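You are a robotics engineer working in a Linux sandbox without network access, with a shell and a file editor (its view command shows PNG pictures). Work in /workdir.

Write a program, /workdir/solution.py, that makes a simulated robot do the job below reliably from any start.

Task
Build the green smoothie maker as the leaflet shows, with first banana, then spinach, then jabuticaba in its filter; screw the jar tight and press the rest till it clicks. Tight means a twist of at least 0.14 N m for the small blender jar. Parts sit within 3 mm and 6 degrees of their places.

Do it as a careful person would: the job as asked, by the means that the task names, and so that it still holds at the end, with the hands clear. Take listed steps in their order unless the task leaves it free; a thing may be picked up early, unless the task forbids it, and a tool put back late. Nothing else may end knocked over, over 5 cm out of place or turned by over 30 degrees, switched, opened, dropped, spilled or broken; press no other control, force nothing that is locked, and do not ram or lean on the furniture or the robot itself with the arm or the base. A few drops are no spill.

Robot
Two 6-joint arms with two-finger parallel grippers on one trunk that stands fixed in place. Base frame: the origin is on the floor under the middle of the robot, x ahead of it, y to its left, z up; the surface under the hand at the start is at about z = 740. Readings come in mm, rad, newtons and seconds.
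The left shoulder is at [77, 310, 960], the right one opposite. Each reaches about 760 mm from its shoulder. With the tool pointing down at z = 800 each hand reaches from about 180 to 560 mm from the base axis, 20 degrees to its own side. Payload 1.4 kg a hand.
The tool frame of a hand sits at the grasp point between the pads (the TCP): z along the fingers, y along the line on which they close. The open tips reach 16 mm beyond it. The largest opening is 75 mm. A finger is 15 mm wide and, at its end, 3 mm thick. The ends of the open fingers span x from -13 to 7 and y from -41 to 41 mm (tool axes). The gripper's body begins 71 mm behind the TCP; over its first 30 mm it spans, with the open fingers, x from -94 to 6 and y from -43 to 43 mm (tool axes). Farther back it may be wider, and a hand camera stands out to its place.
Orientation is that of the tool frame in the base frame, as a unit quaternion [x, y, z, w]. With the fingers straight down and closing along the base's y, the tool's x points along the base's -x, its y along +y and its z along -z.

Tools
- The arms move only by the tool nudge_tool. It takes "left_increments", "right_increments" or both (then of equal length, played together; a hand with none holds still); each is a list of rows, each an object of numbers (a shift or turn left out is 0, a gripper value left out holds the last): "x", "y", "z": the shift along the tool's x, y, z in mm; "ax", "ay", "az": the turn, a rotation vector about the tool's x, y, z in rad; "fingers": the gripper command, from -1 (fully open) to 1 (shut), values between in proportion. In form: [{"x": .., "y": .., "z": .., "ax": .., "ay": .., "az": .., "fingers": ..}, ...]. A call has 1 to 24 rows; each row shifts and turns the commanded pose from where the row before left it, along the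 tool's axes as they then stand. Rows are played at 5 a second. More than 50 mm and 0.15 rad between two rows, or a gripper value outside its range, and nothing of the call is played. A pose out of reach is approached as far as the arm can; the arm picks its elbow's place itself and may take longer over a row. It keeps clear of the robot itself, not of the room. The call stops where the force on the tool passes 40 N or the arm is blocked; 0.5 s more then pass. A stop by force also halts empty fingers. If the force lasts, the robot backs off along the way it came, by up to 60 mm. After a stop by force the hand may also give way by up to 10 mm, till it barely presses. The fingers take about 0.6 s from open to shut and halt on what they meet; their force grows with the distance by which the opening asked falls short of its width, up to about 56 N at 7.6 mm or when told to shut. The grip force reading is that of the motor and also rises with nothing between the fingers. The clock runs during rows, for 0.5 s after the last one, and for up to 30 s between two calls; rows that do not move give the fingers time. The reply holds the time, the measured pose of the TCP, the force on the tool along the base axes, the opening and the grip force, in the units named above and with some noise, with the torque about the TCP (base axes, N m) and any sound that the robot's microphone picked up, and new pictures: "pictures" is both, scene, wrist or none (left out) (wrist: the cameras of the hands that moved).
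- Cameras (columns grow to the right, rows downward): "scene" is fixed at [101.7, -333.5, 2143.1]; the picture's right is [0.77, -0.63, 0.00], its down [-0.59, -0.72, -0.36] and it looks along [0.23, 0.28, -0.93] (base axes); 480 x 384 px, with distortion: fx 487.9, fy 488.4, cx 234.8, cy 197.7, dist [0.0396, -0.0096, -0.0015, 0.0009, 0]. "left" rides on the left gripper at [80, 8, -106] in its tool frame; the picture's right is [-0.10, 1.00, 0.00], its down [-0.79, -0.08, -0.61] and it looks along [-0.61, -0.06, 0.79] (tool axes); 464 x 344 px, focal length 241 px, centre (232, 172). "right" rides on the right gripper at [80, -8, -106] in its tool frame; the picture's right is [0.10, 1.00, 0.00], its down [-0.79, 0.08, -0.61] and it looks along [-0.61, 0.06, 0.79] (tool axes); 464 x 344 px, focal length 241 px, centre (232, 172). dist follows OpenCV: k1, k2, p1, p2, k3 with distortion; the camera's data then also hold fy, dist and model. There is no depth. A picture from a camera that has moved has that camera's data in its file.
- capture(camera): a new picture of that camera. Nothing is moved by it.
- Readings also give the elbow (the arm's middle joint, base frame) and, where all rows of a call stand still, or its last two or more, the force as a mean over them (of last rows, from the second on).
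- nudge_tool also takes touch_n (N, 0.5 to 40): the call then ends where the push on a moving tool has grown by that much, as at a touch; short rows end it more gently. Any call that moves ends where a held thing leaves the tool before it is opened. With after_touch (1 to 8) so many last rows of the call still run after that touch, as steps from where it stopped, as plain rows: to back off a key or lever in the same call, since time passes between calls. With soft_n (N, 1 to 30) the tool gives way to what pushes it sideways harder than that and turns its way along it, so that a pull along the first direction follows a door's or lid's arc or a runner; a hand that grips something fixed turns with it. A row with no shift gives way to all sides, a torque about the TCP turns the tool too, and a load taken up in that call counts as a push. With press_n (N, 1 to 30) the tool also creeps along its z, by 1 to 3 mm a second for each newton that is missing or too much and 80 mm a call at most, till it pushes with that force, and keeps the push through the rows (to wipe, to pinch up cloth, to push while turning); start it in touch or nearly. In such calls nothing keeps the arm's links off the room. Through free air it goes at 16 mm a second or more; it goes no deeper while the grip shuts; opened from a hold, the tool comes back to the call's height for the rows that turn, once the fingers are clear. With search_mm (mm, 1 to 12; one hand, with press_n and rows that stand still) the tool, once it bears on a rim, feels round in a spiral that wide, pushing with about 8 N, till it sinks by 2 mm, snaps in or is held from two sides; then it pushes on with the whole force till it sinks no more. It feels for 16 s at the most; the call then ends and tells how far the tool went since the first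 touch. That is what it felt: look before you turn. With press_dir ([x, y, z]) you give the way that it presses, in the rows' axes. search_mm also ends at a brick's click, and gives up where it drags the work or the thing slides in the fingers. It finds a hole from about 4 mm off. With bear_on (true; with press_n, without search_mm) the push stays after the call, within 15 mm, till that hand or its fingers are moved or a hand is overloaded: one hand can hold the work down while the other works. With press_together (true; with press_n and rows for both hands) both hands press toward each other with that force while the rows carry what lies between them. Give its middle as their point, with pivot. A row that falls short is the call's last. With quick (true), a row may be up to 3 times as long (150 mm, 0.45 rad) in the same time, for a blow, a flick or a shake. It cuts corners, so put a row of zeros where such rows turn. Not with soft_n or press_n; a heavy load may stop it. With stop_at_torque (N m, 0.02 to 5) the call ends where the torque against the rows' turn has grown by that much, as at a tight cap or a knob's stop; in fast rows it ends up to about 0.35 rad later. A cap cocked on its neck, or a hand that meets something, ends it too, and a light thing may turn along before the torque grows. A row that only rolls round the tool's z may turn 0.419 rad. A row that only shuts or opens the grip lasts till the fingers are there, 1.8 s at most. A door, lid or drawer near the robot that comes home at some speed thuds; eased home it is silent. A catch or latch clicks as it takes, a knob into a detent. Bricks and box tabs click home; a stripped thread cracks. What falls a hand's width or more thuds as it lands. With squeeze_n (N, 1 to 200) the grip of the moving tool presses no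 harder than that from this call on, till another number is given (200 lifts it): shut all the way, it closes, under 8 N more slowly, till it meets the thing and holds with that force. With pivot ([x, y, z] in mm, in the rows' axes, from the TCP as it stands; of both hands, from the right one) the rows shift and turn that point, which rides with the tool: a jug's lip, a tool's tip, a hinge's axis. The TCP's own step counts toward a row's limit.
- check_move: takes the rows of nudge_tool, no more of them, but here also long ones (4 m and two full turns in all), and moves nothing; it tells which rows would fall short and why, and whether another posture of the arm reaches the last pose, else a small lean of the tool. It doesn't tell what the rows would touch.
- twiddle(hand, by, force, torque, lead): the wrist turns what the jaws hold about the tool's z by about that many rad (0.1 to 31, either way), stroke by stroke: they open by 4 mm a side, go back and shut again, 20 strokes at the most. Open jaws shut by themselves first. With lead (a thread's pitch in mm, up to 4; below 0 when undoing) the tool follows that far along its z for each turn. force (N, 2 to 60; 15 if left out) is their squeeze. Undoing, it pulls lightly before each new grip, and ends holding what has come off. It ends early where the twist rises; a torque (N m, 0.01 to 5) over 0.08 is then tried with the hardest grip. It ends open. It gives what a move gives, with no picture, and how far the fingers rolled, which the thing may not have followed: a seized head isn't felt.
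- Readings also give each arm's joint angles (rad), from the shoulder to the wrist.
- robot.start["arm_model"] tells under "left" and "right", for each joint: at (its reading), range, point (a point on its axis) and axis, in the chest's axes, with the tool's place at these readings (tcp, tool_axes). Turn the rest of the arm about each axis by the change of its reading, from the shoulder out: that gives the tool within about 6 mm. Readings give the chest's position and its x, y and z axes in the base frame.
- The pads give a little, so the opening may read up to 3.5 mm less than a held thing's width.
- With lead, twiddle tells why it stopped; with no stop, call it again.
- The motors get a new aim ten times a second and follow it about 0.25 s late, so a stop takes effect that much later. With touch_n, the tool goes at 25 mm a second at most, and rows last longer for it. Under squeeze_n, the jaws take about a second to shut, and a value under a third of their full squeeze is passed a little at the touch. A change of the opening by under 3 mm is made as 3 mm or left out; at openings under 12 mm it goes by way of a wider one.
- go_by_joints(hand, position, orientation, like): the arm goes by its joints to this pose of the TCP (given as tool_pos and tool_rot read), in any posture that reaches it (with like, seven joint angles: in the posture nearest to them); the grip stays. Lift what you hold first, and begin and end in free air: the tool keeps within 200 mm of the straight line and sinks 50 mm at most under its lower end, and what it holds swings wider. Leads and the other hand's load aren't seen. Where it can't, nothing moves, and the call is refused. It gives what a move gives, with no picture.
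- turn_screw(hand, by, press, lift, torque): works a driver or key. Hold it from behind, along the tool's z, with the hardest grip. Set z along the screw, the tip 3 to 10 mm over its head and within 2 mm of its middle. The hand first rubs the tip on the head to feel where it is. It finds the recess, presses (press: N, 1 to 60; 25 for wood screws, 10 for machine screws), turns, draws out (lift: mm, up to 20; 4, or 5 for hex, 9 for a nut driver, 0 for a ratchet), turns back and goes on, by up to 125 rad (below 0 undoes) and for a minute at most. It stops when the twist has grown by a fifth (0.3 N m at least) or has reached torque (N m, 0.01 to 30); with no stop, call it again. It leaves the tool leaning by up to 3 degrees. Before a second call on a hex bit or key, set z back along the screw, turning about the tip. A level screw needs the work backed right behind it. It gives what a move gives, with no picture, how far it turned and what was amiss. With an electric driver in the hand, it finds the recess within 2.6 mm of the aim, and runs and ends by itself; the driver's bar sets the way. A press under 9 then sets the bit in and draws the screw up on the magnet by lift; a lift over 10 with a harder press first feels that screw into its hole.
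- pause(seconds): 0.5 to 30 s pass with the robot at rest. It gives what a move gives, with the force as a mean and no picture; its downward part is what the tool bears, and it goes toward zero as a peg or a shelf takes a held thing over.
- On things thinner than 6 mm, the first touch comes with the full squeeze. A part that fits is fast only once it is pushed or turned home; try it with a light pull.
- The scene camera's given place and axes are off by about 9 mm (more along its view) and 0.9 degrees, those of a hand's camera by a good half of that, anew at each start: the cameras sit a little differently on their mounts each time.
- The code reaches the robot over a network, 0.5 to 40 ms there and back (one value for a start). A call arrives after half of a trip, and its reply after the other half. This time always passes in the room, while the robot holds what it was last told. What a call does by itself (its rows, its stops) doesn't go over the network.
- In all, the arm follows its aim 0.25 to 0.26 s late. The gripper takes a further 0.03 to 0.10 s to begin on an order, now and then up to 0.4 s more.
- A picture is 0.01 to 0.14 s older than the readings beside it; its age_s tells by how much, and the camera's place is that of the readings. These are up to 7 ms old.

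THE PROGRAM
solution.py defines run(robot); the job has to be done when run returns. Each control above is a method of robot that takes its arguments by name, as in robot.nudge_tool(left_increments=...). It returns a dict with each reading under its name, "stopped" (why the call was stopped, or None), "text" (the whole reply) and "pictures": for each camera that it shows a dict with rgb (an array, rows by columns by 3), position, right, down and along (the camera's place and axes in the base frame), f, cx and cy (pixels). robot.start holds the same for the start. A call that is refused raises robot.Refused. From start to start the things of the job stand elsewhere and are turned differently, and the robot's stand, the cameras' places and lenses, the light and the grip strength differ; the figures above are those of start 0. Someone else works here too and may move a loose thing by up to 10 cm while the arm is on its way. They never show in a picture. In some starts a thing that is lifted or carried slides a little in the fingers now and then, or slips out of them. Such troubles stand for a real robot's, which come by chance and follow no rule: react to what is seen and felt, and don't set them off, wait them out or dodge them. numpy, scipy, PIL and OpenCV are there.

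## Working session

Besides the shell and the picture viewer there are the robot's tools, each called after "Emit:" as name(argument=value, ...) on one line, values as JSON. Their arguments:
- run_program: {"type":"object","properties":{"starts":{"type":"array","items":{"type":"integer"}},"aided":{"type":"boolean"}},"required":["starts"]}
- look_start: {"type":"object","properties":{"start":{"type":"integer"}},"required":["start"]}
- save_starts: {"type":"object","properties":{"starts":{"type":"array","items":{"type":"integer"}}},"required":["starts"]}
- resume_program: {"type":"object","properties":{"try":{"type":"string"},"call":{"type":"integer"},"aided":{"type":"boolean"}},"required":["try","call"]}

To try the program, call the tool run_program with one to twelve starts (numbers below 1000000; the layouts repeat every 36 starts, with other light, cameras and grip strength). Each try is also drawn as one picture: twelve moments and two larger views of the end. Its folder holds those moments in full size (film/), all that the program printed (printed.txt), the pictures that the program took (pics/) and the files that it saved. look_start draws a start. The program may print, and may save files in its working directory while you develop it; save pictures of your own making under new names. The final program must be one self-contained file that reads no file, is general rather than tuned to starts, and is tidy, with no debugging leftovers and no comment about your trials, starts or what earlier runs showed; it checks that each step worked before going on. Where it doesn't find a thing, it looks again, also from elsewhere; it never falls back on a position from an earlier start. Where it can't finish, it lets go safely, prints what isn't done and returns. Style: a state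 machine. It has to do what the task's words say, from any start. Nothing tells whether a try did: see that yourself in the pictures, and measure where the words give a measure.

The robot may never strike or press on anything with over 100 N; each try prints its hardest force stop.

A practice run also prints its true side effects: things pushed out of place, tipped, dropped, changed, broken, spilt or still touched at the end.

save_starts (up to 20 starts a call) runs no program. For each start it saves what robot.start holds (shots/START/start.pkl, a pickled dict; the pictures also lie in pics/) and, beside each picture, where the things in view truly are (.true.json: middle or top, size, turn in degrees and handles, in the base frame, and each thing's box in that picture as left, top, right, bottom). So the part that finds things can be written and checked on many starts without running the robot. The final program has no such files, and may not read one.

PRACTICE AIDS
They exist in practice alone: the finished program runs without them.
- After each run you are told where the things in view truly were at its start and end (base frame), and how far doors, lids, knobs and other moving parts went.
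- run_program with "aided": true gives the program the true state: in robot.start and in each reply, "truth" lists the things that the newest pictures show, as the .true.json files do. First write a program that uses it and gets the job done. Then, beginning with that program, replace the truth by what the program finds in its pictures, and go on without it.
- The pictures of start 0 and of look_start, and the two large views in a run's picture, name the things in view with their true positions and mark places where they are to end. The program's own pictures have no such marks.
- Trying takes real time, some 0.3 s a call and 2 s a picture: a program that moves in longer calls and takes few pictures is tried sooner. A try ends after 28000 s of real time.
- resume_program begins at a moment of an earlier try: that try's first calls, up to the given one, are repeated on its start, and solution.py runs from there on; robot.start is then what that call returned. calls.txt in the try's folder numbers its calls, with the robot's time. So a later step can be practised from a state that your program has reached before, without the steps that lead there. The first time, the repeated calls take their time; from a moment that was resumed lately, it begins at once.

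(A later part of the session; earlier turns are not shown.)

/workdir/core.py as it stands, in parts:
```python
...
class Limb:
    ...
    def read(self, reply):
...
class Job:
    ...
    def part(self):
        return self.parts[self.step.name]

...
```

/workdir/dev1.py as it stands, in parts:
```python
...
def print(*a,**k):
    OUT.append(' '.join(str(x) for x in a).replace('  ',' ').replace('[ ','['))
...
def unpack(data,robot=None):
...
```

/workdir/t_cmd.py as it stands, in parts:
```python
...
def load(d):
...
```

Emit:
run_program(starts=[720,723,724,726,727,728,729,730,732,734,751,754], aided=true)

```text
start 720: the program ran to its end; ended at 1256 s after 815 calls; force stops 0; side effects: none; picture: runs/061_start720/film.png
truly, at the start (base frame, mm): green motor base middle [550.0, 0.0, 793.0], turned -57.0 degrees; jar pad middle [435.0, 355.0, 758.0], turned -92.0 degrees; impeller plate middle [326.0, 335.0, 759.0], turned -92.0 degrees; gasket middle [430.0, 221.0, 757.0], turned -92.0 degrees; filter tube middle [471.0, -379.0, 817.0], turned -85.0 degrees; banana chunk middle [331.0, -221.0, 768.0], turned -85.0 degrees; frozen spinach ball middle [339.0, -306.0, 764.0], turned -85.0 degrees; frozen jabuticaba middle [346.0, -390.0, 763.0], turned -85.0 degrees; drive clutch middle [314.0, 200.0, 756.0], turned -92.0 degrees; jar collar middle [543.0, 351.0, 769.0], turned -92.0 degrees; small blender jar middle [539.0, -247.0, 823.0], turned -85.0 degrees; black jar lid middle [537.0, 216.0, 761.0], turned -92.0 degrees; filler cap middle [566.0, -371.0, 762.0], turned -85.0 degrees; beige fruit board middle [443.0, -296.0, 746.0], turned -85.0 degrees; grey draining board middle [432.0, 286.0, 747.0], turned -92.0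 degrees
truly, at the end (base frame, mm): green motor base middle [549.0, 0.0, 793.0], turned -58.0 degrees; gasket middle [553.0, 4.0, 860.0], turned -126.0 degrees; filter tube middle [553.0, 4.0, 928.0], turned -41.0 degrees; banana chunk middle [552.0, 4.0, 896.0], turned -69.0 degrees; frozen spinach ball middle [553.0, 6.0, 931.0], turned -52.0 degrees; frozen jabuticaba middle [552.0, 2.0, 959.0], turned -41.0 degrees; jar collar middle [553.0, 3.0, 859.0], turned -137.0 degrees; small blender jar middle [562.0, -14.0, 938.0], turned -62.0 degrees; black jar lid middle [553.0, 3.0, 1018.0], turned -112.0 degrees; filler cap middle [553.0, 3.0, 1034.0], turned -46.0 degrees; grey draining board middle [432.0, 286.0, 747.0], turned -92.0 degrees; beige fruit board middle [443.0, -296.0, 746.0], turned -85.0 degrees

start 723: the program ran to its end; ended at 1328 s after 866 calls; force stops 0; side effects: none; picture: runs/061_start723/film.png
truly, at the start (base frame, mm): green motor base middle [531.0, 16.0, 793.0], turned -80.0 degrees; jar pad middle [443.0, 336.0, 758.0], turned -88.0 degrees; impeller plate middle [336.0, 308.0, 759.0], turned -88.0 degrees; gasket middle [447.0, 201.0, 757.0], turned -88.0 degrees; filter tube middle [452.0, -372.0, 817.0], turned -95.0 degrees; banana chunk middle [343.0, -192.0, 768.0], turned -95.0 degrees; frozen spinach ball middle [335.0, -277.0, 764.0], turned -95.0 degrees; frozen jabuticaba middle [328.0, -361.0, 763.0], turned -95.0 degrees; drive clutch middle [333.0, 173.0, 756.0], turned -88.0 degrees; jar collar middle [551.0, 339.0, 769.0], turned -88.0 degrees; small blender jar middle [543.0, -254.0, 823.0], turned -95.0 degrees; black jar lid middle [555.0, 204.0, 761.0], turned -88.0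 degrees; filler cap middle [547.0, -381.0, 762.0], turned -95.0 degrees; beige fruit board middle [440.0, -286.0, 746.0], turned -95.0 degrees; grey draining board middle [445.0, 266.0, 747.0], turned -88.0 degrees
truly, at the end (base frame, mm): green motor base middle [531.0, 16.0, 793.0], turned -80.0 degrees; impeller plate middle [534.0, 18.0, 865.0], turned -137.0 degrees; gasket middle [534.0, 17.0, 860.0], turned -125.0 degrees; filter tube middle [534.0, 16.0, 928.0], turned -52.0 degrees; banana chunk middle [534.0, 15.0, 896.0], turned -83.0 degrees; frozen spinach ball middle [534.0, 17.0, 931.0], turned -66.0 degrees; frozen jabuticaba middle [537.0, 16.0, 959.0], turned -48.0 degrees; jar collar middle [535.0, 17.0, 859.0], turned -136.0 degrees; small blender jar middle [533.0, -2.0, 938.0], turned -93.0 degrees; black jar lid middle [535.0, 17.0, 1018.0], turned -108.0 degrees; filler cap middle [535.0, 17.0, 1034.0], turned -52.0 degrees; grey draining board middle [446.0, 267.0, 747.0], turned -88.0 degrees; beige fruit board middle [440.0, -286.0, 746.0], turned -95.0 degrees

start 724: the program ran to its end; ended at 1494 s after 958 calls; force stops 0; side effects: none; picture: runs/061_start724/film.png
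truly, at the start (base frame, mm): green motor base middle [546.0, 10.0, 793.0], turned -61.0 degrees; jar pad middle [430.0, 335.0, 758.0], turned -88.0 degrees; impeller plate middle [323.0, 306.0, 759.0], turned -88.0 degrees; gasket middle [435.0, 200.0, 757.0], turned -88.0 degrees; filter tube middle [472.0, -399.0, 817.0], turned -86.0 degrees; banana chunk middle [335.0, -238.0, 768.0], turned -86.0 degrees; frozen spinach ball middle [341.0, -323.0, 764.0], turned -86.0 degrees; frozen jabuticaba middle [347.0, -408.0, 763.0], turned -86.0 degrees; drive clutch middle [321.0, 171.0, 756.0], turned -88.0 degrees; jar collar middle [538.0, 339.0, 769.0], turned -88.0 degrees; small blender jar middle [543.0, -268.0, 823.0], turned -86.0 degrees; black jar lid middle [543.0, 204.0, 761.0], turned -88.0 degrees; filler cap middle [567.0, -393.0, 762.0], turned -86.0 degrees; beige fruit board middle [446.0, -316.0, 746.0], turned -86.0 degrees; grey draining board middle [433.0, 265.0, 747.0], turned -88.0 degrees
truly, at the end (base frame, mm): green motor base middle [546.0, 10.0, 793.0], turned -62.0 degrees; gasket middle [549.0, 12.0, 860.0], turned -106.0 degrees; filter tube middle [548.0, 12.0, 928.0], turned -41.0 degrees; banana chunk middle [547.0, 11.0, 896.0], turned -75.0 degrees; frozen spinach ball middle [548.0, 14.0, 931.0], turned -49.0 degrees; frozen jabuticaba middle [551.0, 12.0, 959.0], turned -33.0 degrees; jar collar middle [549.0, 12.0, 859.0], turned -121.0 degrees; small blender jar middle [559.0, -4.0, 938.0], turned -60.0 degrees; black jar lid middle [549.0, 12.0, 1018.0], turned -107.0 degrees; filler cap middle [549.0, 12.0, 1034.0], turned -44.0 degrees; grey draining board middle [433.0, 266.0, 747.0], turned -88.0 degrees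; beige fruit board middle [446.0, -316.0, 746.0], turned -86.0 degrees

start 726: the program ran to its end; ended at 1456 s after 948 calls; force stops 0; side effects: none; picture: runs/061_start726/film.png
truly, at the start (base frame, mm): green motor base middle [548.0, -24.0, 793.0], turned -82.0 degrees; jar pad middle [464.0, 385.0, 758.0], turned -93.0 degrees; impeller plate middle [355.0, 365.0, 759.0], turned -93.0 degrees; gasket middle [457.0, 250.0, 757.0], turned -93.0 degrees; filter tube middle [475.0, -368.0, 817.0], turned -84.0 degrees; banana chunk middle [334.0, -211.0, 768.0], turned -84.0 degrees; frozen spinach ball middle [343.0, -296.0, 764.0], turned -84.0 degrees; frozen jabuticaba middle [351.0, -380.0, 763.0], turned -84.0 degrees; drive clutch middle [341.0, 231.0, 756.0], turned -93.0 degrees; jar collar middle [572.0, 380.0, 769.0], turned -93.0 degrees; small blender jar middle [543.0, -235.0, 823.0], turned -84.0 degrees; black jar lid middle [565.0, 245.0, 761.0], turned -93.0 degrees; filler cap middle [570.0, -358.0, 762.0], turned -84.0 degrees; grey draining board middle [461.0, 315.0, 747.0], turned -93.0 degrees; beige fruit board middle [447.0, -285.0, 746.0], turned -84.0 degrees
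truly, at the end (base frame, mm): green motor base middle [548.0, -24.0, 793.0], turned -82.0 degrees; impeller plate middle [552.0, -22.0, 865.0], turned -149.0 degrees; gasket middle [552.0, -23.0, 860.0], turned -126.0 degrees; filter tube middle [551.0, -22.0, 928.0], turned -45.0 degrees; banana chunk middle [551.0, -22.0, 896.0], turned -70.0 degrees; frozen spinach ball middle [553.0, -23.0, 931.0], turned -57.0 degrees; frozen jabuticaba middle [550.0, -20.0, 959.0], turned -40.0 degrees; jar collar middle [552.0, -23.0, 859.0], turned -155.0 degrees; small blender jar middle [555.0, -42.0, 938.0], turned -83.0 degrees; black jar lid middle [552.0, -23.0, 1018.0], turned -119.0 degrees; filler cap middle [552.0, -23.0, 1034.0], turned -49.0 degrees; beige fruit board middle [447.0, -285.0, 746.0], turned -84.0 degrees; grey draining board middle [460.0, 315.0, 747.0], turned -93.0 degrees

start 727: the program ran to its end; ended at 1342 s after 881 calls; force stops 0; side effects: none; picture: runs/061_start727/film.png
truly, at the start (base frame, mm): green motor base middle [572.0, 63.0, 793.0], turned -95.0 degrees; jar pad middle [435.0, 384.0, 758.0], turned -89.0 degrees; impeller plate middle [327.0, 356.0, 759.0], turned -89.0 degrees; gasket middle [438.0, 249.0, 757.0], turned -89.0 degrees; filter tube middle [485.0, -386.0, 817.0], turned -89.0 degrees; banana chunk middle [358.0, -218.0, 768.0], turned -89.0 degrees; frozen spinach ball middle [359.0, -303.0, 764.0], turned -89.0 degrees; frozen jabuticaba middle [360.0, -388.0, 763.0], turned -89.0 degrees; drive clutch middle [324.0, 221.0, 756.0], turned -89.0 degrees; jar collar middle [543.0, 387.0, 769.0], turned -89.0 degrees; small blender jar middle [563.0, -260.0, 823.0], turned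 -89.0 degrees; black jar lid middle [546.0, 252.0, 761.0], turned -89.0 degrees; filler cap middle [580.0, -385.0, 762.0], turned -89.0 degrees; grey draining board middle [437.0, 314.0, 747.0], turned -89.0 degrees; beige fruit board middle [464.0, -302.0, 746.0], turned -89.0 degrees
truly, at the end (base frame, mm): green motor base middle [572.0, 64.0, 793.0], turned -96.0 degrees; impeller plate middle [577.0, 62.0, 865.0], turned -127.0 degrees; gasket middle [577.0, 63.0, 860.0], turned -106.0 degrees; filter tube middle [577.0, 63.0, 928.0], turned -42.0 degrees; banana chunk middle [578.0, 62.0, 896.0], turned -99.0 degrees; frozen spinach ball middle [577.0, 63.0, 931.0], turned -53.0 degrees; frozen jabuticaba middle [579.0, 61.0, 959.0], turned -37.0 degrees; jar collar middle [576.0, 63.0, 859.0], turned -123.0 degrees; small blender jar middle [574.0, 44.0, 938.0], turned -96.0 degrees; black jar lid middle [576.0, 63.0, 1018.0], turned -107.0 degrees; filler cap middle [576.0, 63.0, 1034.0], turned -44.0 degrees; grey draining board middle [437.0, 314.0, 747.0], turned -89.0 degrees; beige fruit board middle [464.0, -302.0, 746.0], turned -89.0 degrees

start 728: the program ran to its end; ended at 1268 s after 828 calls; force stops 0; side effects: none; picture: runs/061_start728/film.png
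truly, at the start (base frame, mm): green motor base middle [532.0, 25.0, 793.0], turned -71.0 degrees; jar pad middle [431.0, 358.0, 758.0], turned -87.0 degrees; impeller plate middle [325.0, 327.0, 759.0], turned -87.0 degrees; gasket middle [438.0, 223.0, 757.0], turned -87.0 degrees; filter tube middle [484.0, -384.0, 817.0], turned -89.0 degrees; banana chunk middle [357.0, -216.0, 768.0], turned -89.0 degrees; frozen spinach ball middle [358.0, -301.0, 764.0], turned -89.0 degrees; frozen jabuticaba middle [359.0, -386.0, 763.0], turned -89.0 degrees; drive clutch middle [325.0, 192.0, 756.0], turned -87.0 degrees; jar collar middle [539.0, 364.0, 769.0], turned -87.0 degrees; small blender jar middle [563.0, -258.0, 823.0], turned -89.0 degrees; black jar lid middle [546.0, 229.0, 761.0], turned -87.0 degrees; filler cap middle [579.0, -384.0, 762.0], turned -89.0 degrees; grey draining board middle [435.0, 288.0, 747.0], turned -87.0 degrees; beige fruit board middle [463.0, -300.0, 746.0], turned -89.0 degrees
truly, at the end (base frame, mm): green motor base middle [532.0, 25.0, 793.0], turned -71.0 degrees; gasket middle [536.0, 28.0, 860.0], turned -110.0 degrees; filter tube middle [535.0, 27.0, 928.0], turned -44.0 degrees; banana chunk middle [536.0, 27.0, 896.0], turned -71.0 degrees; frozen spinach ball middle [536.0, 28.0, 931.0], turned -54.0 degrees; frozen jabuticaba middle [537.0, 26.0, 959.0], turned -40.0 degrees; jar collar middle [536.0, 26.0, 859.0], turned -128.0 degrees; small blender jar middle [543.0, 8.0, 938.0], turned -69.0 degrees; black jar lid middle [536.0, 26.0, 1018.0], turned -109.0 degrees; filler cap middle [536.0, 26.0, 1034.0], turned -45.0 degrees; grey draining board middle [435.0, 289.0, 747.0], turned -87.0 degrees;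 beige fruit board middle [463.0, -300.0, 746.0], turned -89.0 degrees

start 729: the program ran to its end; ended at 1451 s after 913 calls; force stops 0; side effects: none; picture: runs/061_start729/film.png
truly, at the start (base frame, mm): green motor base middle [571.0, -9.0, 793.0], turned -71.0 degrees; jar pad middle [443.0, 379.0, 758.0], turned -92.0 degrees; impeller plate middle [334.0, 357.0, 759.0], turned -92.0 degrees; gasket middle [438.0, 244.0, 757.0], turned -92.0 degrees; filter tube middle [463.0, -388.0, 817.0], turned -95.0 degrees; banana chunk middle [354.0, -208.0, 768.0], turned -95.0 degrees; frozen spinach ball middle [346.0, -292.0, 764.0], turned -95.0 degrees; frozen jabuticaba middle [339.0, -377.0, 763.0], turned -95.0 degrees; drive clutch middle [323.0, 223.0, 756.0], turned -92.0 degrees; jar collar middle [551.0, 375.0, 769.0], turned -92.0 degrees; small blender jar middle [554.0, -270.0, 823.0], turned -95.0 degrees; black jar lid middle [546.0, 240.0, 761.0], turned -92.0 degrees; filler cap middle [558.0, -397.0, 762.0], turned -95.0 degrees; beige fruit board middle [451.0, -302.0, 746.0], turned -95.0 degrees; grey draining board middle [441.0, 309.0, 747.0], turned -92.0 degrees
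truly, at the end (base frame, mm): green motor base middle [572.0, -9.0, 793.0], turned -71.0 degrees; impeller plate middle [576.0, -7.0, 865.0], turned -136.0 degrees; gasket middle [575.0, -7.0, 860.0], turned -113.0 degrees; filter tube middle [575.0, -8.0, 928.0], turned -53.0 degrees; banana chunk middle [576.0, -7.0, 896.0], turned -84.0 degrees; frozen spinach ball middle [576.0, -9.0, 931.0], turned -68.0 degrees; frozen jabuticaba middle [575.0, -6.0, 959.0], turned -49.0 degrees; jar collar middle [575.0, -7.0, 859.0], turned -127.0 degrees; small blender jar middle [583.0, -25.0, 938.0], turned -67.0 degrees; black jar lid middle [575.0, -7.0, 1018.0], turned -115.0 degrees; filler cap middle [575.0, -7.0, 1034.0], turned -53.0 degrees; grey draining board middle [441.0, 309.0, 747.0], turned -92.0 degrees; beige fruit board middle [451.0, -302.0, 746.0], turned -95.0 degrees

start 730: the program ran to its end; ended at 1268 s after 805 calls; force stops 0; side effects: none; picture: runs/061_start730/film.png
truly, at the start (base frame, mm): green motor base middle [560.0, -2.0, 793.0], turned -117.0 degrees; jar pad middle [458.0, 350.0, 758.0], turned -86.0 degrees; impeller plate middle [353.0, 317.0, 759.0], turned -86.0 degrees; gasket middle [468.0, 215.0, 757.0], turned -86.0 degrees; filter tube middle [459.0, -393.0, 817.0], turned -93.0 degrees; banana chunk middle [342.0, -217.0, 768.0], turned -93.0 degrees; frozen spinach ball middle [338.0, -302.0, 764.0], turned -93.0 degrees; frozen jabuticaba middle [334.0, -387.0, 763.0], turned -93.0 degrees; drive clutch middle [355.0, 182.0, 756.0], turned -86.0 degrees; jar collar middle [566.0, 357.0, 769.0], turned -86.0 degrees; small blender jar middle [545.0, -271.0, 823.0], turned -93.0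 degrees; black jar lid middle [576.0, 223.0, 761.0], turned -86.0 degrees; filler cap middle [554.0, -397.0, 762.0], turned -93.0 degrees; grey draining board middle [464.0, 280.0, 747.0], turned -86.0 degrees; beige fruit board middle [443.0, -307.0, 746.0], turned -93.0 degrees
truly, at the end (base frame, mm): green motor base middle [560.0, -2.0, 793.0], turned -117.0 degrees; gasket middle [564.0, -3.0, 860.0], turned -111.0 degrees; filter tube middle [565.0, -2.0, 928.0], turned -49.0 degrees; banana chunk middle [564.0, -3.0, 896.0], turned -79.0 degrees; frozen spinach ball middle [566.0, -1.0, 931.0], turned -62.0 degrees; frozen jabuticaba middle [564.0, -5.0, 959.0], turned -49.0 degrees; jar collar middle [563.0, -3.0, 859.0], turned -128.0 degrees; small blender jar middle [555.0, -21.0, 938.0], turned -116.0 degrees; black jar lid middle [563.0, -3.0, 1018.0], turned -109.0 degrees; filler cap middle [563.0, -3.0, 1034.0], turned -51.0 degrees; beige fruit board middle [443.0, -307.0, 746.0], turned -93.0 degrees; grey draining board middle [464.0, 280.0, 747.0], turned -86.0 degrees

start 732: the program ran to its end; ended at 1332 s after 846 calls; force stops 0; side effects: none; picture: runs/061_start732/film.png
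truly, at the start (base frame, mm): green motor base middle [537.0, 27.0, 793.0], turned -85.0 degrees; jar pad middle [463.0, 412.0, 758.0], turned -95.0 degrees; impeller plate middle [354.0, 396.0, 759.0], turned -95.0 degrees; gasket middle [452.0, 277.0, 757.0], turned -95.0 degrees; filter tube middle [472.0, -409.0, 817.0], turned -90.0 degrees; banana chunk middle [346.0, -240.0, 768.0], turned -90.0 degrees; frozen spinach ball middle [347.0, -325.0, 764.0], turned -90.0 degrees; frozen jabuticaba middle [347.0, -410.0, 763.0], turned -90.0 degrees; drive clutch middle [335.0, 262.0, 756.0], turned -95.0 degrees; jar collar middle [571.0, 402.0, 769.0], turned -95.0 degrees; small blender jar middle [552.0, -283.0, 823.0], turned -90.0 degrees; black jar lid middle [560.0, 268.0, 761.0], turned -95.0 degrees; filler cap middle [567.0, -409.0, 762.0], turned -90.0 degrees; beige fruit board middle [452.0, -324.0, 746.0], turned -90.0 degrees; grey draining board middle [457.0, 342.0, 747.0], turned -95.0 degrees
truly, at the end (base frame, mm): green motor base middle [537.0, 27.0, 793.0], turned -85.0 degrees; impeller plate middle [542.0, 28.0, 865.0], turned -144.0 degrees; gasket middle [541.0, 28.0, 860.0], turned -134.0 degrees; filter tube middle [541.0, 27.0, 928.0], turned -41.0 degrees; banana chunk middle [541.0, 26.0, 896.0], turned -70.0 degrees; frozen spinach ball middle [541.0, 29.0, 931.0], turned -45.0 degrees; frozen jabuticaba middle [543.0, 26.0, 959.0], turned -34.0 degrees; jar collar middle [541.0, 27.0, 859.0], turned -144.0 degrees; small blender jar middle [543.0, 8.0, 938.0], turned -85.0 degrees; black jar lid middle [541.0, 27.0, 1018.0], turned -121.0 degrees; filler cap middle [541.0, 27.0, 1034.0], turned -43.0 degrees; beige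 fruit board middle [452.0, -324.0, 746.0], turned -90.0 degrees; grey draining board middle [457.0, 342.0, 747.0], turned -95.0 degrees

start 734: the program ran to its end; ended at 1372 s after 858 calls; force stops 0; side effects: none; picture: runs/061_start734/film.png
truly, at the start (base frame, mm): green motor base middle [568.0, 11.0, 793.0], turned -83.0 degrees; jar pad middle [444.0, 360.0, 758.0], turned -93.0 degrees; impeller plate middle [335.0, 341.0, 759.0], turned -93.0 degrees; gasket middle [436.0, 225.0, 757.0], turned -93.0 degrees; filter tube middle [478.0, -369.0, 817.0], turned -91.0 degrees; banana chunk middle [354.0, -198.0, 768.0], turned -91.0 degrees; frozen spinach ball middle [354.0, -283.0, 764.0], turned -91.0 degrees; frozen jabuticaba middle [353.0, -368.0, 763.0], turned -91.0 degrees; drive clutch middle [320.0, 207.0, 756.0], turned -93.0 degrees; jar collar middle [552.0, 353.0, 769.0], turned -93.0 degrees; small blender jar middle [559.0, -244.0, 823.0], turned -91.0 degrees; black jar lid middle [544.0, 219.0, 761.0], turned -93.0 degrees; filler cap middle [573.0, -370.0, 762.0], turned -91.0 degrees; beige fruit board middle [459.0, -284.0, 746.0], turned -91.0 degrees; grey draining board middle [440.0, 290.0, 747.0], turned -93.0 degrees
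truly, at the end (base frame, mm): green motor base middle [567.0, 12.0, 793.0], turned -85.0 degrees; gasket middle [572.0, 12.0, 860.0], turned -136.0 degrees; filter tube middle [573.0, 12.0, 928.0], turned -48.0 degrees; banana chunk middle [574.0, 11.0, 896.0], turned -78.0 degrees; frozen spinach ball middle [574.0, 11.0, 931.0], turned -62.0 degrees; frozen jabuticaba middle [571.0, 14.0, 959.0], turned -47.0 degrees; jar collar middle [571.0, 13.0, 859.0], turned -148.0 degrees; small blender jar middle [568.0, -6.0, 938.0], turned -100.0 degrees; black jar lid middle [571.0, 13.0, 1018.0], turned -113.0 degrees; filler cap middle [571.0, 13.0, 1034.0], turned -52.0 degrees; grey draining board middle [440.0, 290.0, 747.0], turned -93.0 degrees; beige fruit board middle [459.0, -284.0, 746.0], turned -91.0 degrees

start 751: the program ran to its end; ended at 1413 s after 905 calls; force stops 0; side effects: none; picture: runs/061_start751/film.png
truly, at the start (base frame, mm): green motor base middle [580.0, 12.0, 793.0], turned -90.0 degrees; jar pad middle [469.0, 354.0, 758.0], turned -94.0 degrees; impeller plate middle [360.0, 337.0, 759.0], turned -94.0 degrees; gasket middle [459.0, 220.0, 757.0], turned -94.0 degrees; filter tube middle [451.0, -376.0, 817.0], turned -96.0 degrees; banana chunk middle [343.0, -194.0, 768.0], turned -96.0 degrees; frozen spinach ball middle [335.0, -279.0, 764.0], turned -96.0 degrees; frozen jabuticaba middle [327.0, -364.0, 763.0], turned -96.0 degrees; drive clutch middle [343.0, 203.0, 756.0], turned -94.0 degrees; jar collar middle [577.0, 347.0, 769.0], turned -94.0 degrees; small blender jar middle [543.0, -258.0, 823.0], turned -96.0 degrees; black jar lid middle [567.0, 212.0, 761.0], turned -94.0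 degrees; filler cap middle [546.0, -385.0, 762.0], turned -96.0 degrees; grey draining board middle [464.0, 285.0, 747.0], turned -94.0 degrees; beige fruit board middle [440.0, -289.0, 746.0], turned -96.0 degrees
truly, at the end (base frame, mm): green motor base middle [580.0, 13.0, 793.0], turned -90.0 degrees; impeller plate middle [584.0, 13.0, 865.0], turned -140.0 degrees; gasket middle [583.0, 13.0, 860.0], turned -122.0 degrees; filter tube middle [583.0, 13.0, 928.0], turned -53.0 degrees; banana chunk middle [583.0, 12.0, 896.0], turned -88.0 degrees; frozen spinach ball middle [585.0, 13.0, 931.0], turned -68.0 degrees; frozen jabuticaba middle [585.0, 14.0, 959.0], turned -52.0 degrees; jar collar middle [584.0, 13.0, 859.0], turned -131.0 degrees; small blender jar middle [585.0, -7.0, 938.0], turned -86.0 degrees; black jar lid middle [584.0, 13.0, 1018.0], turned -113.0 degrees; filler cap middle [584.0, 13.0, 1034.0], turned -55.0 degrees; beige fruit board middle [440.0, -289.0, 746.0], turned -96.0 degrees; grey draining board middle [464.0, 285.0, 747.0], turned -94.0 degrees

start 754: the program ran to its end; ended at 1118 s after 724 calls; force stops 0; side effects: none; picture: runs/061_start754/film.png
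truly, at the start (base frame, mm): green motor base middle [533.0, 48.0, 793.0], turned -56.0 degrees; jar pad middle [446.0, 394.0, 758.0], turned -92.0 degrees; impeller plate middle [337.0, 374.0, 759.0], turned -92.0 degrees; gasket middle [441.0, 260.0, 757.0], turned -92.0 degrees; filter tube middle [460.0, -383.0, 817.0], turned -96.0 degrees; banana chunk middle [353.0, -201.0, 768.0], turned -96.0 degrees; frozen spinach ball middle [344.0, -286.0, 764.0], turned -96.0 degrees; frozen jabuticaba middle [336.0, -370.0, 763.0], turned -96.0 degrees; drive clutch middle [325.0, 239.0, 756.0], turned -92.0 degrees; jar collar middle [554.0, 390.0, 769.0], turned -92.0 degrees; small blender jar middle [552.0, -266.0, 823.0], turned -96.0 degrees; black jar lid middle [548.0, 255.0, 761.0], turned -92.0 degrees; filler cap middle [554.0, -393.0, 762.0], turned -96.0 degrees; grey draining board middle [443.0, 325.0, 747.0], turned -92.0 degrees; beige fruit board middle [449.0, -296.0, 746.0], turned -96.0 degrees
truly, at the end (base frame, mm): green motor base middle [533.0, 48.0, 793.0], turned -56.0 degrees; impeller plate middle [536.0, 50.0, 865.0], turned -138.0 degrees; gasket middle [536.0, 52.0, 860.0], turned -115.0 degrees; filter tube middle [536.0, 51.0, 928.0], turned -48.0 degrees; banana chunk middle [537.0, 51.0, 896.0], turned -79.0 degrees; frozen spinach ball middle [537.0, 52.0, 931.0], turned -63.0 degrees; frozen jabuticaba middle [535.0, 53.0, 959.0], turned -46.0 degrees; jar collar middle [537.0, 50.0, 859.0], turned -131.0 degrees; small blender jar middle [548.0, 34.0, 938.0], turned -55.0 degrees; black jar lid middle [537.0, 50.0, 1018.0], turned -115.0 degrees; filler cap middle [537.0, 50.0, 1034.0], turned -50.0 degrees; grey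 draining board middle [443.0, 325.0, 747.0], turned -92.0 degrees; beige fruit board middle [449.0, -296.0, 746.0], turned -96.0 degrees
```

```bash
cd /workdir; python3 judge.py 061 | cut -c1-260; cat judge.py
```

```text
061_start720 net 4 thread 359 snap(INS clu#89) snap(TAM col#224) pop(SCR jar#401) snap(TIG jar#484) snap(INS lid#761) snap(INS cap#805)
       !! TRUTH moved clutch [314. 200. 747.5] -> [357. 265. 747.5] tilt 0 yaw -87.0
       grasp: the clutch is not where it was
061_start723 net 4 thread 362 snap(INS clu#79) snap(TAM col#195) pop(SCR jar#381) snap(TIG jar#470) snap(INS lid#799) snap(INS cap#856)
       !! TRUTH moved gasket [447. 201. 755.] -> [450. 195. 755.] tilt 1 yaw -94.0
061_start724 net 4 thread 360 snap(INS clu#78) snap(TAM col#191) pop(SCR jar#468) snap(TIG jar#554) snap(INS lid#911) snap(INS cap#948)
       grasp: the left arm fell short: row 3 (row 3: the arm would meet the robot's body; short by 6.0 mm and 0.0 rad)
       !! TRUTH moved gasket [435. 200. 755.] -> [436. 193. 756.] tilt 0 yaw -92.0
061_start726 net 4 thread 361 snap(INS clu#68) snap(TAM col#226) pop(REL jar#467) snap(TIG jar#562) snap, pop(INS lid#881) snap(REF lid#899) snap(INS cap#938)
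       !! TRUTH moved collar [572. 380. 748.] -> [544. 388. 748.] tilt 0 yaw -94.0
       grasp: the fingers closed to 0 mm on the collar
       !! TRUTH moved collar [537. 389. 748.] -> [537. 398. 748.] tilt 0 yaw -93.0
       locate: the collar is not where it was
061_start727 net 4 thread 360 snap(INS clu#247) snap(TAM col#332) pop(SCR jar#496) snap(TIG jar#581) snap(INS lid#833) snap(INS cap#872)
       insert: the clutch does not go in
061_start728 net 4 thread 361 snap(INS clu#68) snap(TAM col#171) pop(SCR jar#405) snap(TIG jar#487) snap(INS lid#745) snap(INS cap#818)
       !! TRUTH moved gasket [438. 223. 755.] -> [439. 217. 755.] tilt 0 yaw -90.0
061_start729 net 4 thread 361 snap(INS clu#102) snap(TAM col#197) pop(INS jar#346) snap(TIG jar#439) snap(INS lid#836) snap, pop(INS cap#883) snap(REF cap#903)
061_start730 net 4 thread 360 snap(INS clu#61) snap(TAM col#163) pop(INS jar#338) snap(TIG jar#449) snap(INS lid#704) snap(INS cap#796)
       !! TRUTH moved gasket [468. 215. 755.] -> [467. 210. 757.] tilt 2 yaw -82.0
061_start732 net 4 thread 360 snap(INS clu#60) snap(TAM col#208) pop(SCR jar#425) snap(TIG jar#508) snap, pop(INS lid#757) snap(REF lid#775) snap, pop(INS cap#817) snap(REF cap#836)
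       !! TRUTH moved impeller [354. 396. 748.] -> [382. 334. 748.] tilt 0 yaw -97.0
       grasp: the impeller is not where it was
061_start734 net 4 thread 359 snap(INS clu#77) snap(TAM col#183) pop(SCR jar#387) snap(TIG jar#470) pop(TIG jar#505) snap(TIG jar#510) snap, pop(INS lid#770) snap(REF lid#787) snap(INS cap#848)
       !! TRUTH moved impeller [335. 341. 748.] -> [320. 278. 748.] tilt 0 yaw -93.0
       grasp: the impeller is not where it was
       grasp: the left arm fell short: row 12 (row 12: the arm would meet the robot's body; short by 4.0 mm and 0.017 rad)
061_start751 net 4 thread 360 snap(INS clu#99) snap(TAM col#197) pop(INS jar#387) snap(TIG jar#493) snap, pop(INS lid#840) snap(REF lid#857) snap(INS cap#895)
061_start754 net 4 thread 362 snap(INS clu#61) snap(TAM col#166) pop(SCR jar#324) snap(TIG jar#400) snap(INS lid#666) snap(INS cap#714)
import sys,pickle,glob,re
for pat in sys.argv[1:]:
  for run in sorted(glob.glob('runs/%s*'%pat)):
    C=pickle.load(open(run+'/calls.pkl','rb')); M=pickle.load(open(run+'/marks.pkl','rb')); txt=open(run+'/log.txt').read()
    ms=sorted(M); st=lambda n:next((b for a,b in ms[::-1] if a<n),'')
    H=[(c[0],c[3]['heard']) for c in C if c[3].get('heard') and c[3]['heard']!='thud']
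    net=sum(h.count('snap')-h.count('pop') for _,h in H)
    ks=[k for k in ms if k[1]=='SCREW jar']; thread='-'
    if ks:
        T=M[ks[0]]['truth']; E=M[ms[-1]]['truth']; thread='%d'%((T['jar']['yaw']-T['collar']['yaw']-E['jar']['yaw']+E['collar']['yaw']+180)%360+180)
    print(run[5:],'net',net,'thread',thread,' '.join('%s(%s#%d)'%(h,st(n)[:3]+st(n)[st(n).find(' '):][:4],n) for n,h in H))
    for l in txt.split('\n'):
        if l and not l.startswith((' ','==','END','The smoothie')): print('      ',l[:150])
```

```bash
cd /workdir && cat > t_yaw.py <<'E'
import sys,pickle,glob,numpy as np
exec(open('core.py').read()+open('dev1.py').read())
P=__builtins__.print; w=lambda a:(a+180)%360-180
for g in sys.argv[1:]:
  for run in sorted(glob.glob('runs/%s*'%g)):
    M=pickle.load(open(run+'/marks.pkl','rb')); ms=sorted(M)
    def at(name,last=False):
        k=[k for k in ms if k[1]==name]
        return (unpack(M[k[-1 if last else 0]]['job']),M[k[-1 if last else 0]]['truth']) if k else (None,None)
    J,T=at('SCREW jar')
    if J is None: continue
    J2,T2=at('TIGHTEN jar'); J3,T3=at('ADVANCE jar'); J0,T0=at('GRASP jar')
    if J3 is None: continue
    b=T['base']['yaw']; kn=np.degrees(J.knob)+90
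    P(run[-3:],'knob err %3.0f'%w(kn-b),'| handle err: board %3.0f'%w(np.degrees(J0.part.yaw)-T0['jar']['yaw']),'captured %3.0f'%w(np.degrees(J.part.yaw)-T['jar']['yaw']),'| captured off %3.0f'%w(T['jar']['yaw']-b),'swing %.2f'%J.swing,
      '| collar spun %3.0f %3.0f'%(w(T2['collar']['yaw']-T['collar']['yaw']),w(T3['collar']['yaw']-T2['collar']['yaw'])),'| final %3.0f'%w(T3['jar']['yaw']-T3['base']['yaw']))
E
python3 t_yaw.py 061 056
```

```text
720 knob err  -0 | handle err: board   1 captured  -0 | captured off   2 swing 0.04 | collar spun  -8   0 | final  -4
723 knob err   0 | handle err: board   1 captured   3 | captured off   1 swing -0.09 | collar spun -11  -1 | final -13
724 knob err  -1 | handle err: board  -1 captured   0 | captured off   1 swing 0.02 | collar spun   1  -1 | final   2
726 knob err   1 | handle err: board   0 captured  15 | captured off   6 swing -0.08 | collar spun  -6   0 | final  -1
727 knob err  -1 | handle err: board  -2 captured   1 | captured off   1 swing -0.15 | collar spun  -2   0 | final   0
728 knob err  -0 | handle err: board   0 captured  -4 | captured off   7 swing 0.02 | collar spun  -4   0 | final   2
729 knob err  -2 | handle err: board  -1 captured  -4 | captured off   5 swing 0.02 | collar spun   0   0 | final   4
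730 knob err   0 | handle err: board   1 captured  -6 | captured off   9 swing -0.27 | collar spun  -8   0 | final   1
732 knob err  -2 | handle err: board   1 captured  -7 | captured off   8 swing -0.15 | collar spun  -7  -1 | final  -1
734 knob err  -0 | handle err: board   2 captured  -1 | captured off   3 swing -0.06 | collar spun  -8 -13 | final -15
751 knob err   2 | handle err: board   2 captured  -4 | captured off  10 swing -0.01 | collar spun  -6   0 | final   4
754 knob err  -1 | handle err: board   0 captured  -2 | captured off   3 swing 0.08 | collar spun   0   0 | final   1
384 knob err   0 | handle err: board  -0 captured  -3 | captured off   6 swing -0.41 | collar spun -10   0 | final  -4
385 knob err  -1 | handle err: board  -0 captured  -4 | captured off   6 swing -0.31 | collar spun  -6   1 | final   1
386 knob err  -2 | handle err: board  -2 captured  -1 | captured off  31 swing -0.45 | collar spun -20  -9 | final  11
388 knob err   1 | handle err: board   2 captured -20 | captured off  18 swing -0.13 | collar spun  -6  -1 | final  11
389 knob err  -1 | handle err: board  -0 captured  -3 | captured off   4 swing -0.02 | collar spun -10   0 | final  -5
390 knob err  -1 | handle err: board   0 captured  -3 | captured off   4 swing -0.25 | collar spun  -7   0 | final  -2
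391 knob err   1 | handle err: board   2 captured  -1 | captured off   1 swing -0.13 | collar spun -21 -76 | final -74
392 knob err   1 | handle err: board   1 captured  -2 | captured off   7 swing -0.08 | collar spun -13  -4 | final  -5
393 knob err  -1 | handle err: board  -1 captured  -3 | captured off   4 swing 0.27 | collar spun -10   1 | final  -4
395 knob err  -0 | handle err: board  -1 captured  -3 | captured off   5 swing -0.16 | collar spun  -7   0 | final  -2
```

```bash
cd /workdir && grep -n "== INSERT clutch" -A400 runs/061_start727/log.txt | grep -E "clutch est|settle|^[0-9]*.==|insert:|stopped" | cut -c1-130 | head -48; grep -B6 -A3 "would meet" runs/061_start724/log.txt runs/061_start734/log.txt | cut -d/ -f3- | cut -c1-200 | head -30
```

```text
45:== INSERT clutch #54 t112 try0
48-  clutch est [0.6 0.8 15. ] tilt 0.8 | err [1.6 -1.6 -1.5] true tilt 2 yaw -97
51-  clutch est [1.1 0.2 8.9] tilt 0.7 | err [2.1 -2.2 -2.6] true tilt 1 yaw -97
55-  clutch est [1. -1.  7.1] tilt 0.6 | err [0.9 -1.4 -1.4] true tilt 1 yaw -97
56-  settle [1.2 -0.5 -8.9] -> [-0.6 0.7 -0.8] 12
59-  clutch est [-0.2 0.9 15.2] tilt 0.4 | err [1.8 -1.5 -1.3] true tilt 1 yaw -97
62-  clutch est [-0.4 0.7 9.3] tilt 0.4 | err [1.6 -1.7 -2.2] true tilt 1 yaw -97
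66-  clutch est [0.1 0. 15.8] tilt 0.2 | err [1.1 -1.3 -0.7] true tilt 0 yaw -97
67-  settle [-2.1 -1. -0.2] -> [1. 1. 0.7] 10
70-  clutch est [3.5 0.2 16.4] tilt 0.0 | err [1.5 -1.1 -1.1] true tilt 0 yaw -97
73-  clutch est [5. -1.  9.3] tilt 0.6 | err [1. -1.4 -2.2] true tilt 1 yaw -97
77-  clutch est [1.5 1.1 15.9] tilt 0.3 | err [1.5 -1.2 -0.6] true tilt 0 yaw -97
78-  settle [3.3 1.2 -0.1] -> [-0.3 -0.5 1.2] 8
81-  clutch est [-2.3 1.6 17.1] tilt 0.6 | err [1.7 -0.7 -1.4] true tilt 1 yaw -97
84-  clutch est [-2.2 1.9 9.4] tilt 0.4 | err [1.8 -1.4 -1.1] true tilt 0 yaw -97
88-  clutch est [-0.4 -1.3 13.5] tilt 0.2 | err [1.6 -0.7 -1. ] true tilt 0 yaw -97
89-  settle [-1.5 0.5 -2.5] -> [-0.4 -0.1 0.2] 2
92-  clutch est [-0. -2.7 16.1] tilt 0.5 | err [1. -0.1 -1.4] true tilt 0 yaw -97
95-  clutch est [0.7 -4.3 9.2] tilt 0.6 | err [1.7 -1.6 -1.3] true tilt 0 yaw -97
99-  clutch est [-1.2 -1. 14.8] tilt 0.4 | err [0.8 -0.3 -0.7] true tilt 0 yaw -97
100-  settle [-0.4 -3.9 -1.2] -> [-2.3 -1.1 -5.4] 10
103-  clutch est [-1.6 2.6 10.4] tilt 1.1 | err [1.4 -0.8 -1.1] true tilt 1 yaw -97
104-  settle [-2.4 -0.9 -5.6] -> [-0.3 0. -1.5] 2
107-  clutch est [0.5 2.1 14.7] tilt 1.1 | err [1.5 -1.2 -0.8] true tilt 1 yaw -97
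110-  clutch est [0.3 1.4 9.4] tilt 0.8 | err [1.2 -1.9 -2.1] true tilt 1 yaw -97
114-  clutch est [-0.3 0.4 11.3] tilt 0.5 | err [0.7 -0.9 -1.2] true tilt 0 yaw -97
115-  settle [0.8 2.4 -4.7] -> [0.1 0.5 0.1] 6
118-  clutch est [-2.2 -1.5 15.9] tilt 0.6 | err [0.8 -0.8 -0.6] true tilt 0 yaw -97
121-  clutch est [-1.2 -1.9 9.6] tilt 0.2 | err [0.8 -0.2 -0.9] true tilt 1 yaw -97
122-insert: the clutch does not go in
123-== RECOVER clutch #192 t294 try1
124-== CARRY clutch #195 t299 try1
128-  clutch est [-0.9 0.5 39.3] tilt 1.6 | err [1. -0.9 -1.2] true tilt 0 yaw -97
129:== INSERT clutch #200 t304 try1
132-  clutch est [1.8 1.4 19.6] tilt 0.3 | err [0.8 -1. -0.9] true tilt 1 yaw -97
133-  settle [1.1 2. 3.5] -> [0.3 -0.2 -2.8] 10
136-  clutch est [0. -0.4 13. ] tilt 0.3 | err [0. -0.8 -0.5] true tilt 2 yaw -98
137-  settle [0.2 -0.4 -3. ] -> [-2.8 -0.5 -1.8] 10
140-  clutch est [-2.3 1.3 14.2] tilt 0.4 | err [0.6 -1.1 -0.3] true tilt 1 yaw -98
141-  settle [-2.7 0.1 -1.8] -> [-0.1 1.4 0.5] 10
144-  clutch est [0.3 1.3 16.2] tilt 0.3 | err [0.3 -0.1 -0.3] true tilt 2 yaw -97
145-  settle [-0.3 1.3 0.2] -> [0.7 0.1 0. ] 3
148-  clutch est [0.3 -0.1 1.1] tilt 0.4 | err [0.3 -0.4 -0.4] true tilt 2 yaw -98
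152-== RELEASE clutch #247 t373 try1
153-== CHECK clutch #251 t379 try1
156-  clutch est [-0.2 -0.3 0.8] tilt 0.6 | err [-0.2 -0.6 0.3] true tilt 0 yaw -98
157-== ADVANCE clutch #253 t379 try1
158-== LOCATE pad #253 t379 try0
log.txt- look67 #198 r: base 0.55 coll 0.75
log.txt- look68 #201 l: gask 0.56 impe 0.60
log.txt-== GRASP impeller #201 t311 try0
log.txt-  grip swing 0.00 pitch 32 aside -0 place swing 0.00
log.txt-  impeller est [320.2 307.3 748.2] tilt 0.2 | err [-2.8 1.3 0.2] true tilt 0 yaw -88
log.txt- look69 #204 l: impe 0.54
log.txt:  #205 t316 l f [0. 0.1 1.1] w 32.7 gf 0.1 | left hand out of reach, approached as far as the arm can: row 3 (row 3: the arm would meet the robot's body; short by 6.0 mm and 0.0 rad)
log.txt:grasp: the left arm fell short: row 3 (row 3: the arm would meet the robot's body; short by 6.0 mm and 0.0 rad)
log.txt-== RECOVER impeller #205 t316 try1
log.txt-== LOCATE impeller #209 t325 try1
log.txt- look70 #212 r: base 0.64 coll 0.75
--
log.txt-== LOCATE impeller #212 t341 try1
log.txt- look71 #213 r: base 0.69 coll 0.79
log.txt- look72 #216 l: gask 0.47 lid 0.48 impe 0.52
log.txt-== GRASP impeller #216 t345 try1
log.txt-  grip swing 0.00 pitch 36 aside -0 place swing 0.00
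log.txt-  impeller est [314.9 276.9 749.2] tilt 0.1 | err [-5.1 -1.1 1.2] true tilt 0 yaw -93
log.txt:  #217 t349 l f [1.2 -0.3 0.3] w 33.0 gf 0.0 | left hand out of reach, approached as far as the arm can: row 12 (row 12: the arm would meet the robot's body; short by 4.0 mm and 0.017 rad)
log.txt:grasp: the left arm fell short: row 12 (row 12: the arm would meet the robot's body; short by 4.0 mm and 0.017 rad)
log.txt-== RECOVER impeller #217 t349 try2
log.txt-== LOCATE impeller #221 t358 try2
log.txt- look73 #224 r: base 0.74 coll 0.80
```

```bash
cd /workdir && cat t_body2.py | head -40; grep -c "robot's body" runs/05[16]*/log.txt runs/061*/log.txt | grep -v ":0"
```

```text
import sys,pickle,glob,numpy as np
exec(open('core.py').read()+open('dev1.py').read())
P=__builtins__.print
np.set_printoptions(precision=2)
rows=[]
for run in sorted(glob.glob('runs/04[03]*')+glob.glob('runs/051*')):
    M=pickle.load(open(run+'/marks.pkl','rb')); job=unpack(list(M.values())[0]['job']); A={x.side:x for x in job.arms}
    for c in pickle.load(open(run+'/calls.pkl','rb')):
        if c[1]=='capture': continue
        o=c[3]; s='left' if 'left_increments' in c[2] else 'right'; arm=A[s]; q=np.array(o[s+'_joint angles'])[Chain.JOINTS]
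        T,pts,ax=arm.chain.forward(q); gap=(np.linalg.norm(carry(T,HAND[:,:3])-arm.chain.points[1],axis=1)-SHOULDER_RADIUS-HAND[:,3]); bad=[o[k][:70] for k in o if 'out of reach' in k and 'body' in o[k]]
        rows.append((gap.min(),gap.argmin(),run[5:],c[0],s[0],q,pts[4].round(),bad))
for r in sorted(rows,key=lambda r:r[0])[:8]+[r for r in rows if r[-1]]: P('%.0f'%r[0],*r[1:])
P()
for r in sorted(rows,key=lambda r:-r[5][2])[:8]: P('%.0f'%r[0],*r[1:])
runs/051_start22/log.txt:2
runs/061_start724/log.txt:2
runs/061_start734/log.txt:2
```

```bash
cd /workdir && sed -i "s/glob.glob('runs\/04\[03\]\*')+glob.glob('runs\/051\*')/glob.glob('runs\/05[16]*')+glob.glob('runs\/061*')/; s/\[:8\]+/[:12]+/" t_body2.py && python3 t_body2.py | cut -c1-170 | head -20; python3 - <<'E'
import pickle,numpy as np
exec(open('core.py').read()+open('dev1.py').read())
M=pickle.load(open('runs/061_start724/marks.pkl','rb')); job=unpack(list(M.values())[0]['job']); a=job.arms[0]
__builtins__.print(a.chain.points.round(), a.chain.limits.round(2).tolist())
E
```

```text
6 4 056_start395 529 r [ 0.33  0.17  3.   -0.98  1.57 -0.05] [ 249. -236.  963.] []
6 4 056_start395 528 r [ 0.33  0.17  3.   -0.98  1.57 -0.05] [ 249. -236.  963.] []
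6 4 056_start395 527 r [ 0.33  0.17  3.   -0.97  1.57 -0.05] [ 250. -235.  962.] []
7 4 056_start395 526 r [ 0.33  0.17  3.   -0.95  1.57 -0.05] [ 250. -235.  961.] []
7 4 056_start395 525 r [ 0.33  0.12  3.   -0.92  1.57 -0.05] [ 251. -235.  967.] []
9 4 056_start395 523 r [ 0.33  0.12  2.99 -0.89  1.56 -0.05] [ 252. -235.  966.] []
10 4 061_start720 590 r [ 0.26  0.14  2.98 -0.85  1.52 -0.01] [ 256. -247.  959.] []
10 4 061_start720 592 r [ 0.26  0.15  2.98 -0.87  1.53 -0.  ] [ 257. -247.  960.] []
11 4 061_start720 587 r [ 0.27  0.1   2.98 -0.79  1.52  0.  ] [ 256. -247.  962.] []
11 4 061_start720 591 r [ 0.27  0.14  2.98 -0.86  1.53  0.  ] [ 257. -246.  960.] []
11 4 056_start395 530 r [ 0.33 -0.15  2.97 -0.62  1.57 -0.05] [ 248. -236.  996.] []
11 4 056_start395 531 r [ 0.33 -0.15  2.97 -0.62  1.57 -0.05] [ 248. -236.  996.] []
47 4 051_start22 622 r [ 0.63 -0.39  2.84 -0.13  2.32  0.52] [ 225. -181. 1033.] ["row 3 (row 3: the arm would meet the robot's body; short by 3.0 mm and"]
63 4 061_start724 205 l [-0.04 -0.11  2.74 -0.07  1.57  0.01] [296. 308. 997.] ["row 3 (row 3: the arm would meet the robot's body; short by 6.0 mm and"]
53 4 061_start734 217 l [ 0.08 -0.2   2.78 -0.06  1.55 -0.03] [ 283.  282. 1006.] ["row 12 (row 12: the arm would meet the robot's body; short by 4.0 mm a"]

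6 4 056_start395 528 r [ 0.33  0.17  3.   -0.98  1.57 -0.05] [ 249. -236.  963.] []
6 4 056_start395 529 r [ 0.33  0.17  3.   -0.98  1.57 -0.05] [ 249. -236.  963.] []
6 4 056_start395 527 r [ 0.33  0.17  3.   -0.97  1.57 -0.05] [ 250. -235.  962.] []
7 4 056_start395 526 r [ 0.33  0.17  3.   -0.95  1.57 -0.05] [ 250. -235.  961.] []
[[  60.  300.  919.]
 [  77.  310.  960.]
 [  96.  321. 1223.]
 [ 313.  449. 1235.]
 [ 347.  469. 1162.]
 [ 313.  450. 1126.]] [[-2.58, 3.02], [-1.54, 2.06], [0.55, 3.05], [-1.54, 1.54], [0.03, 3.11], [-2.06, 2.06]]
```

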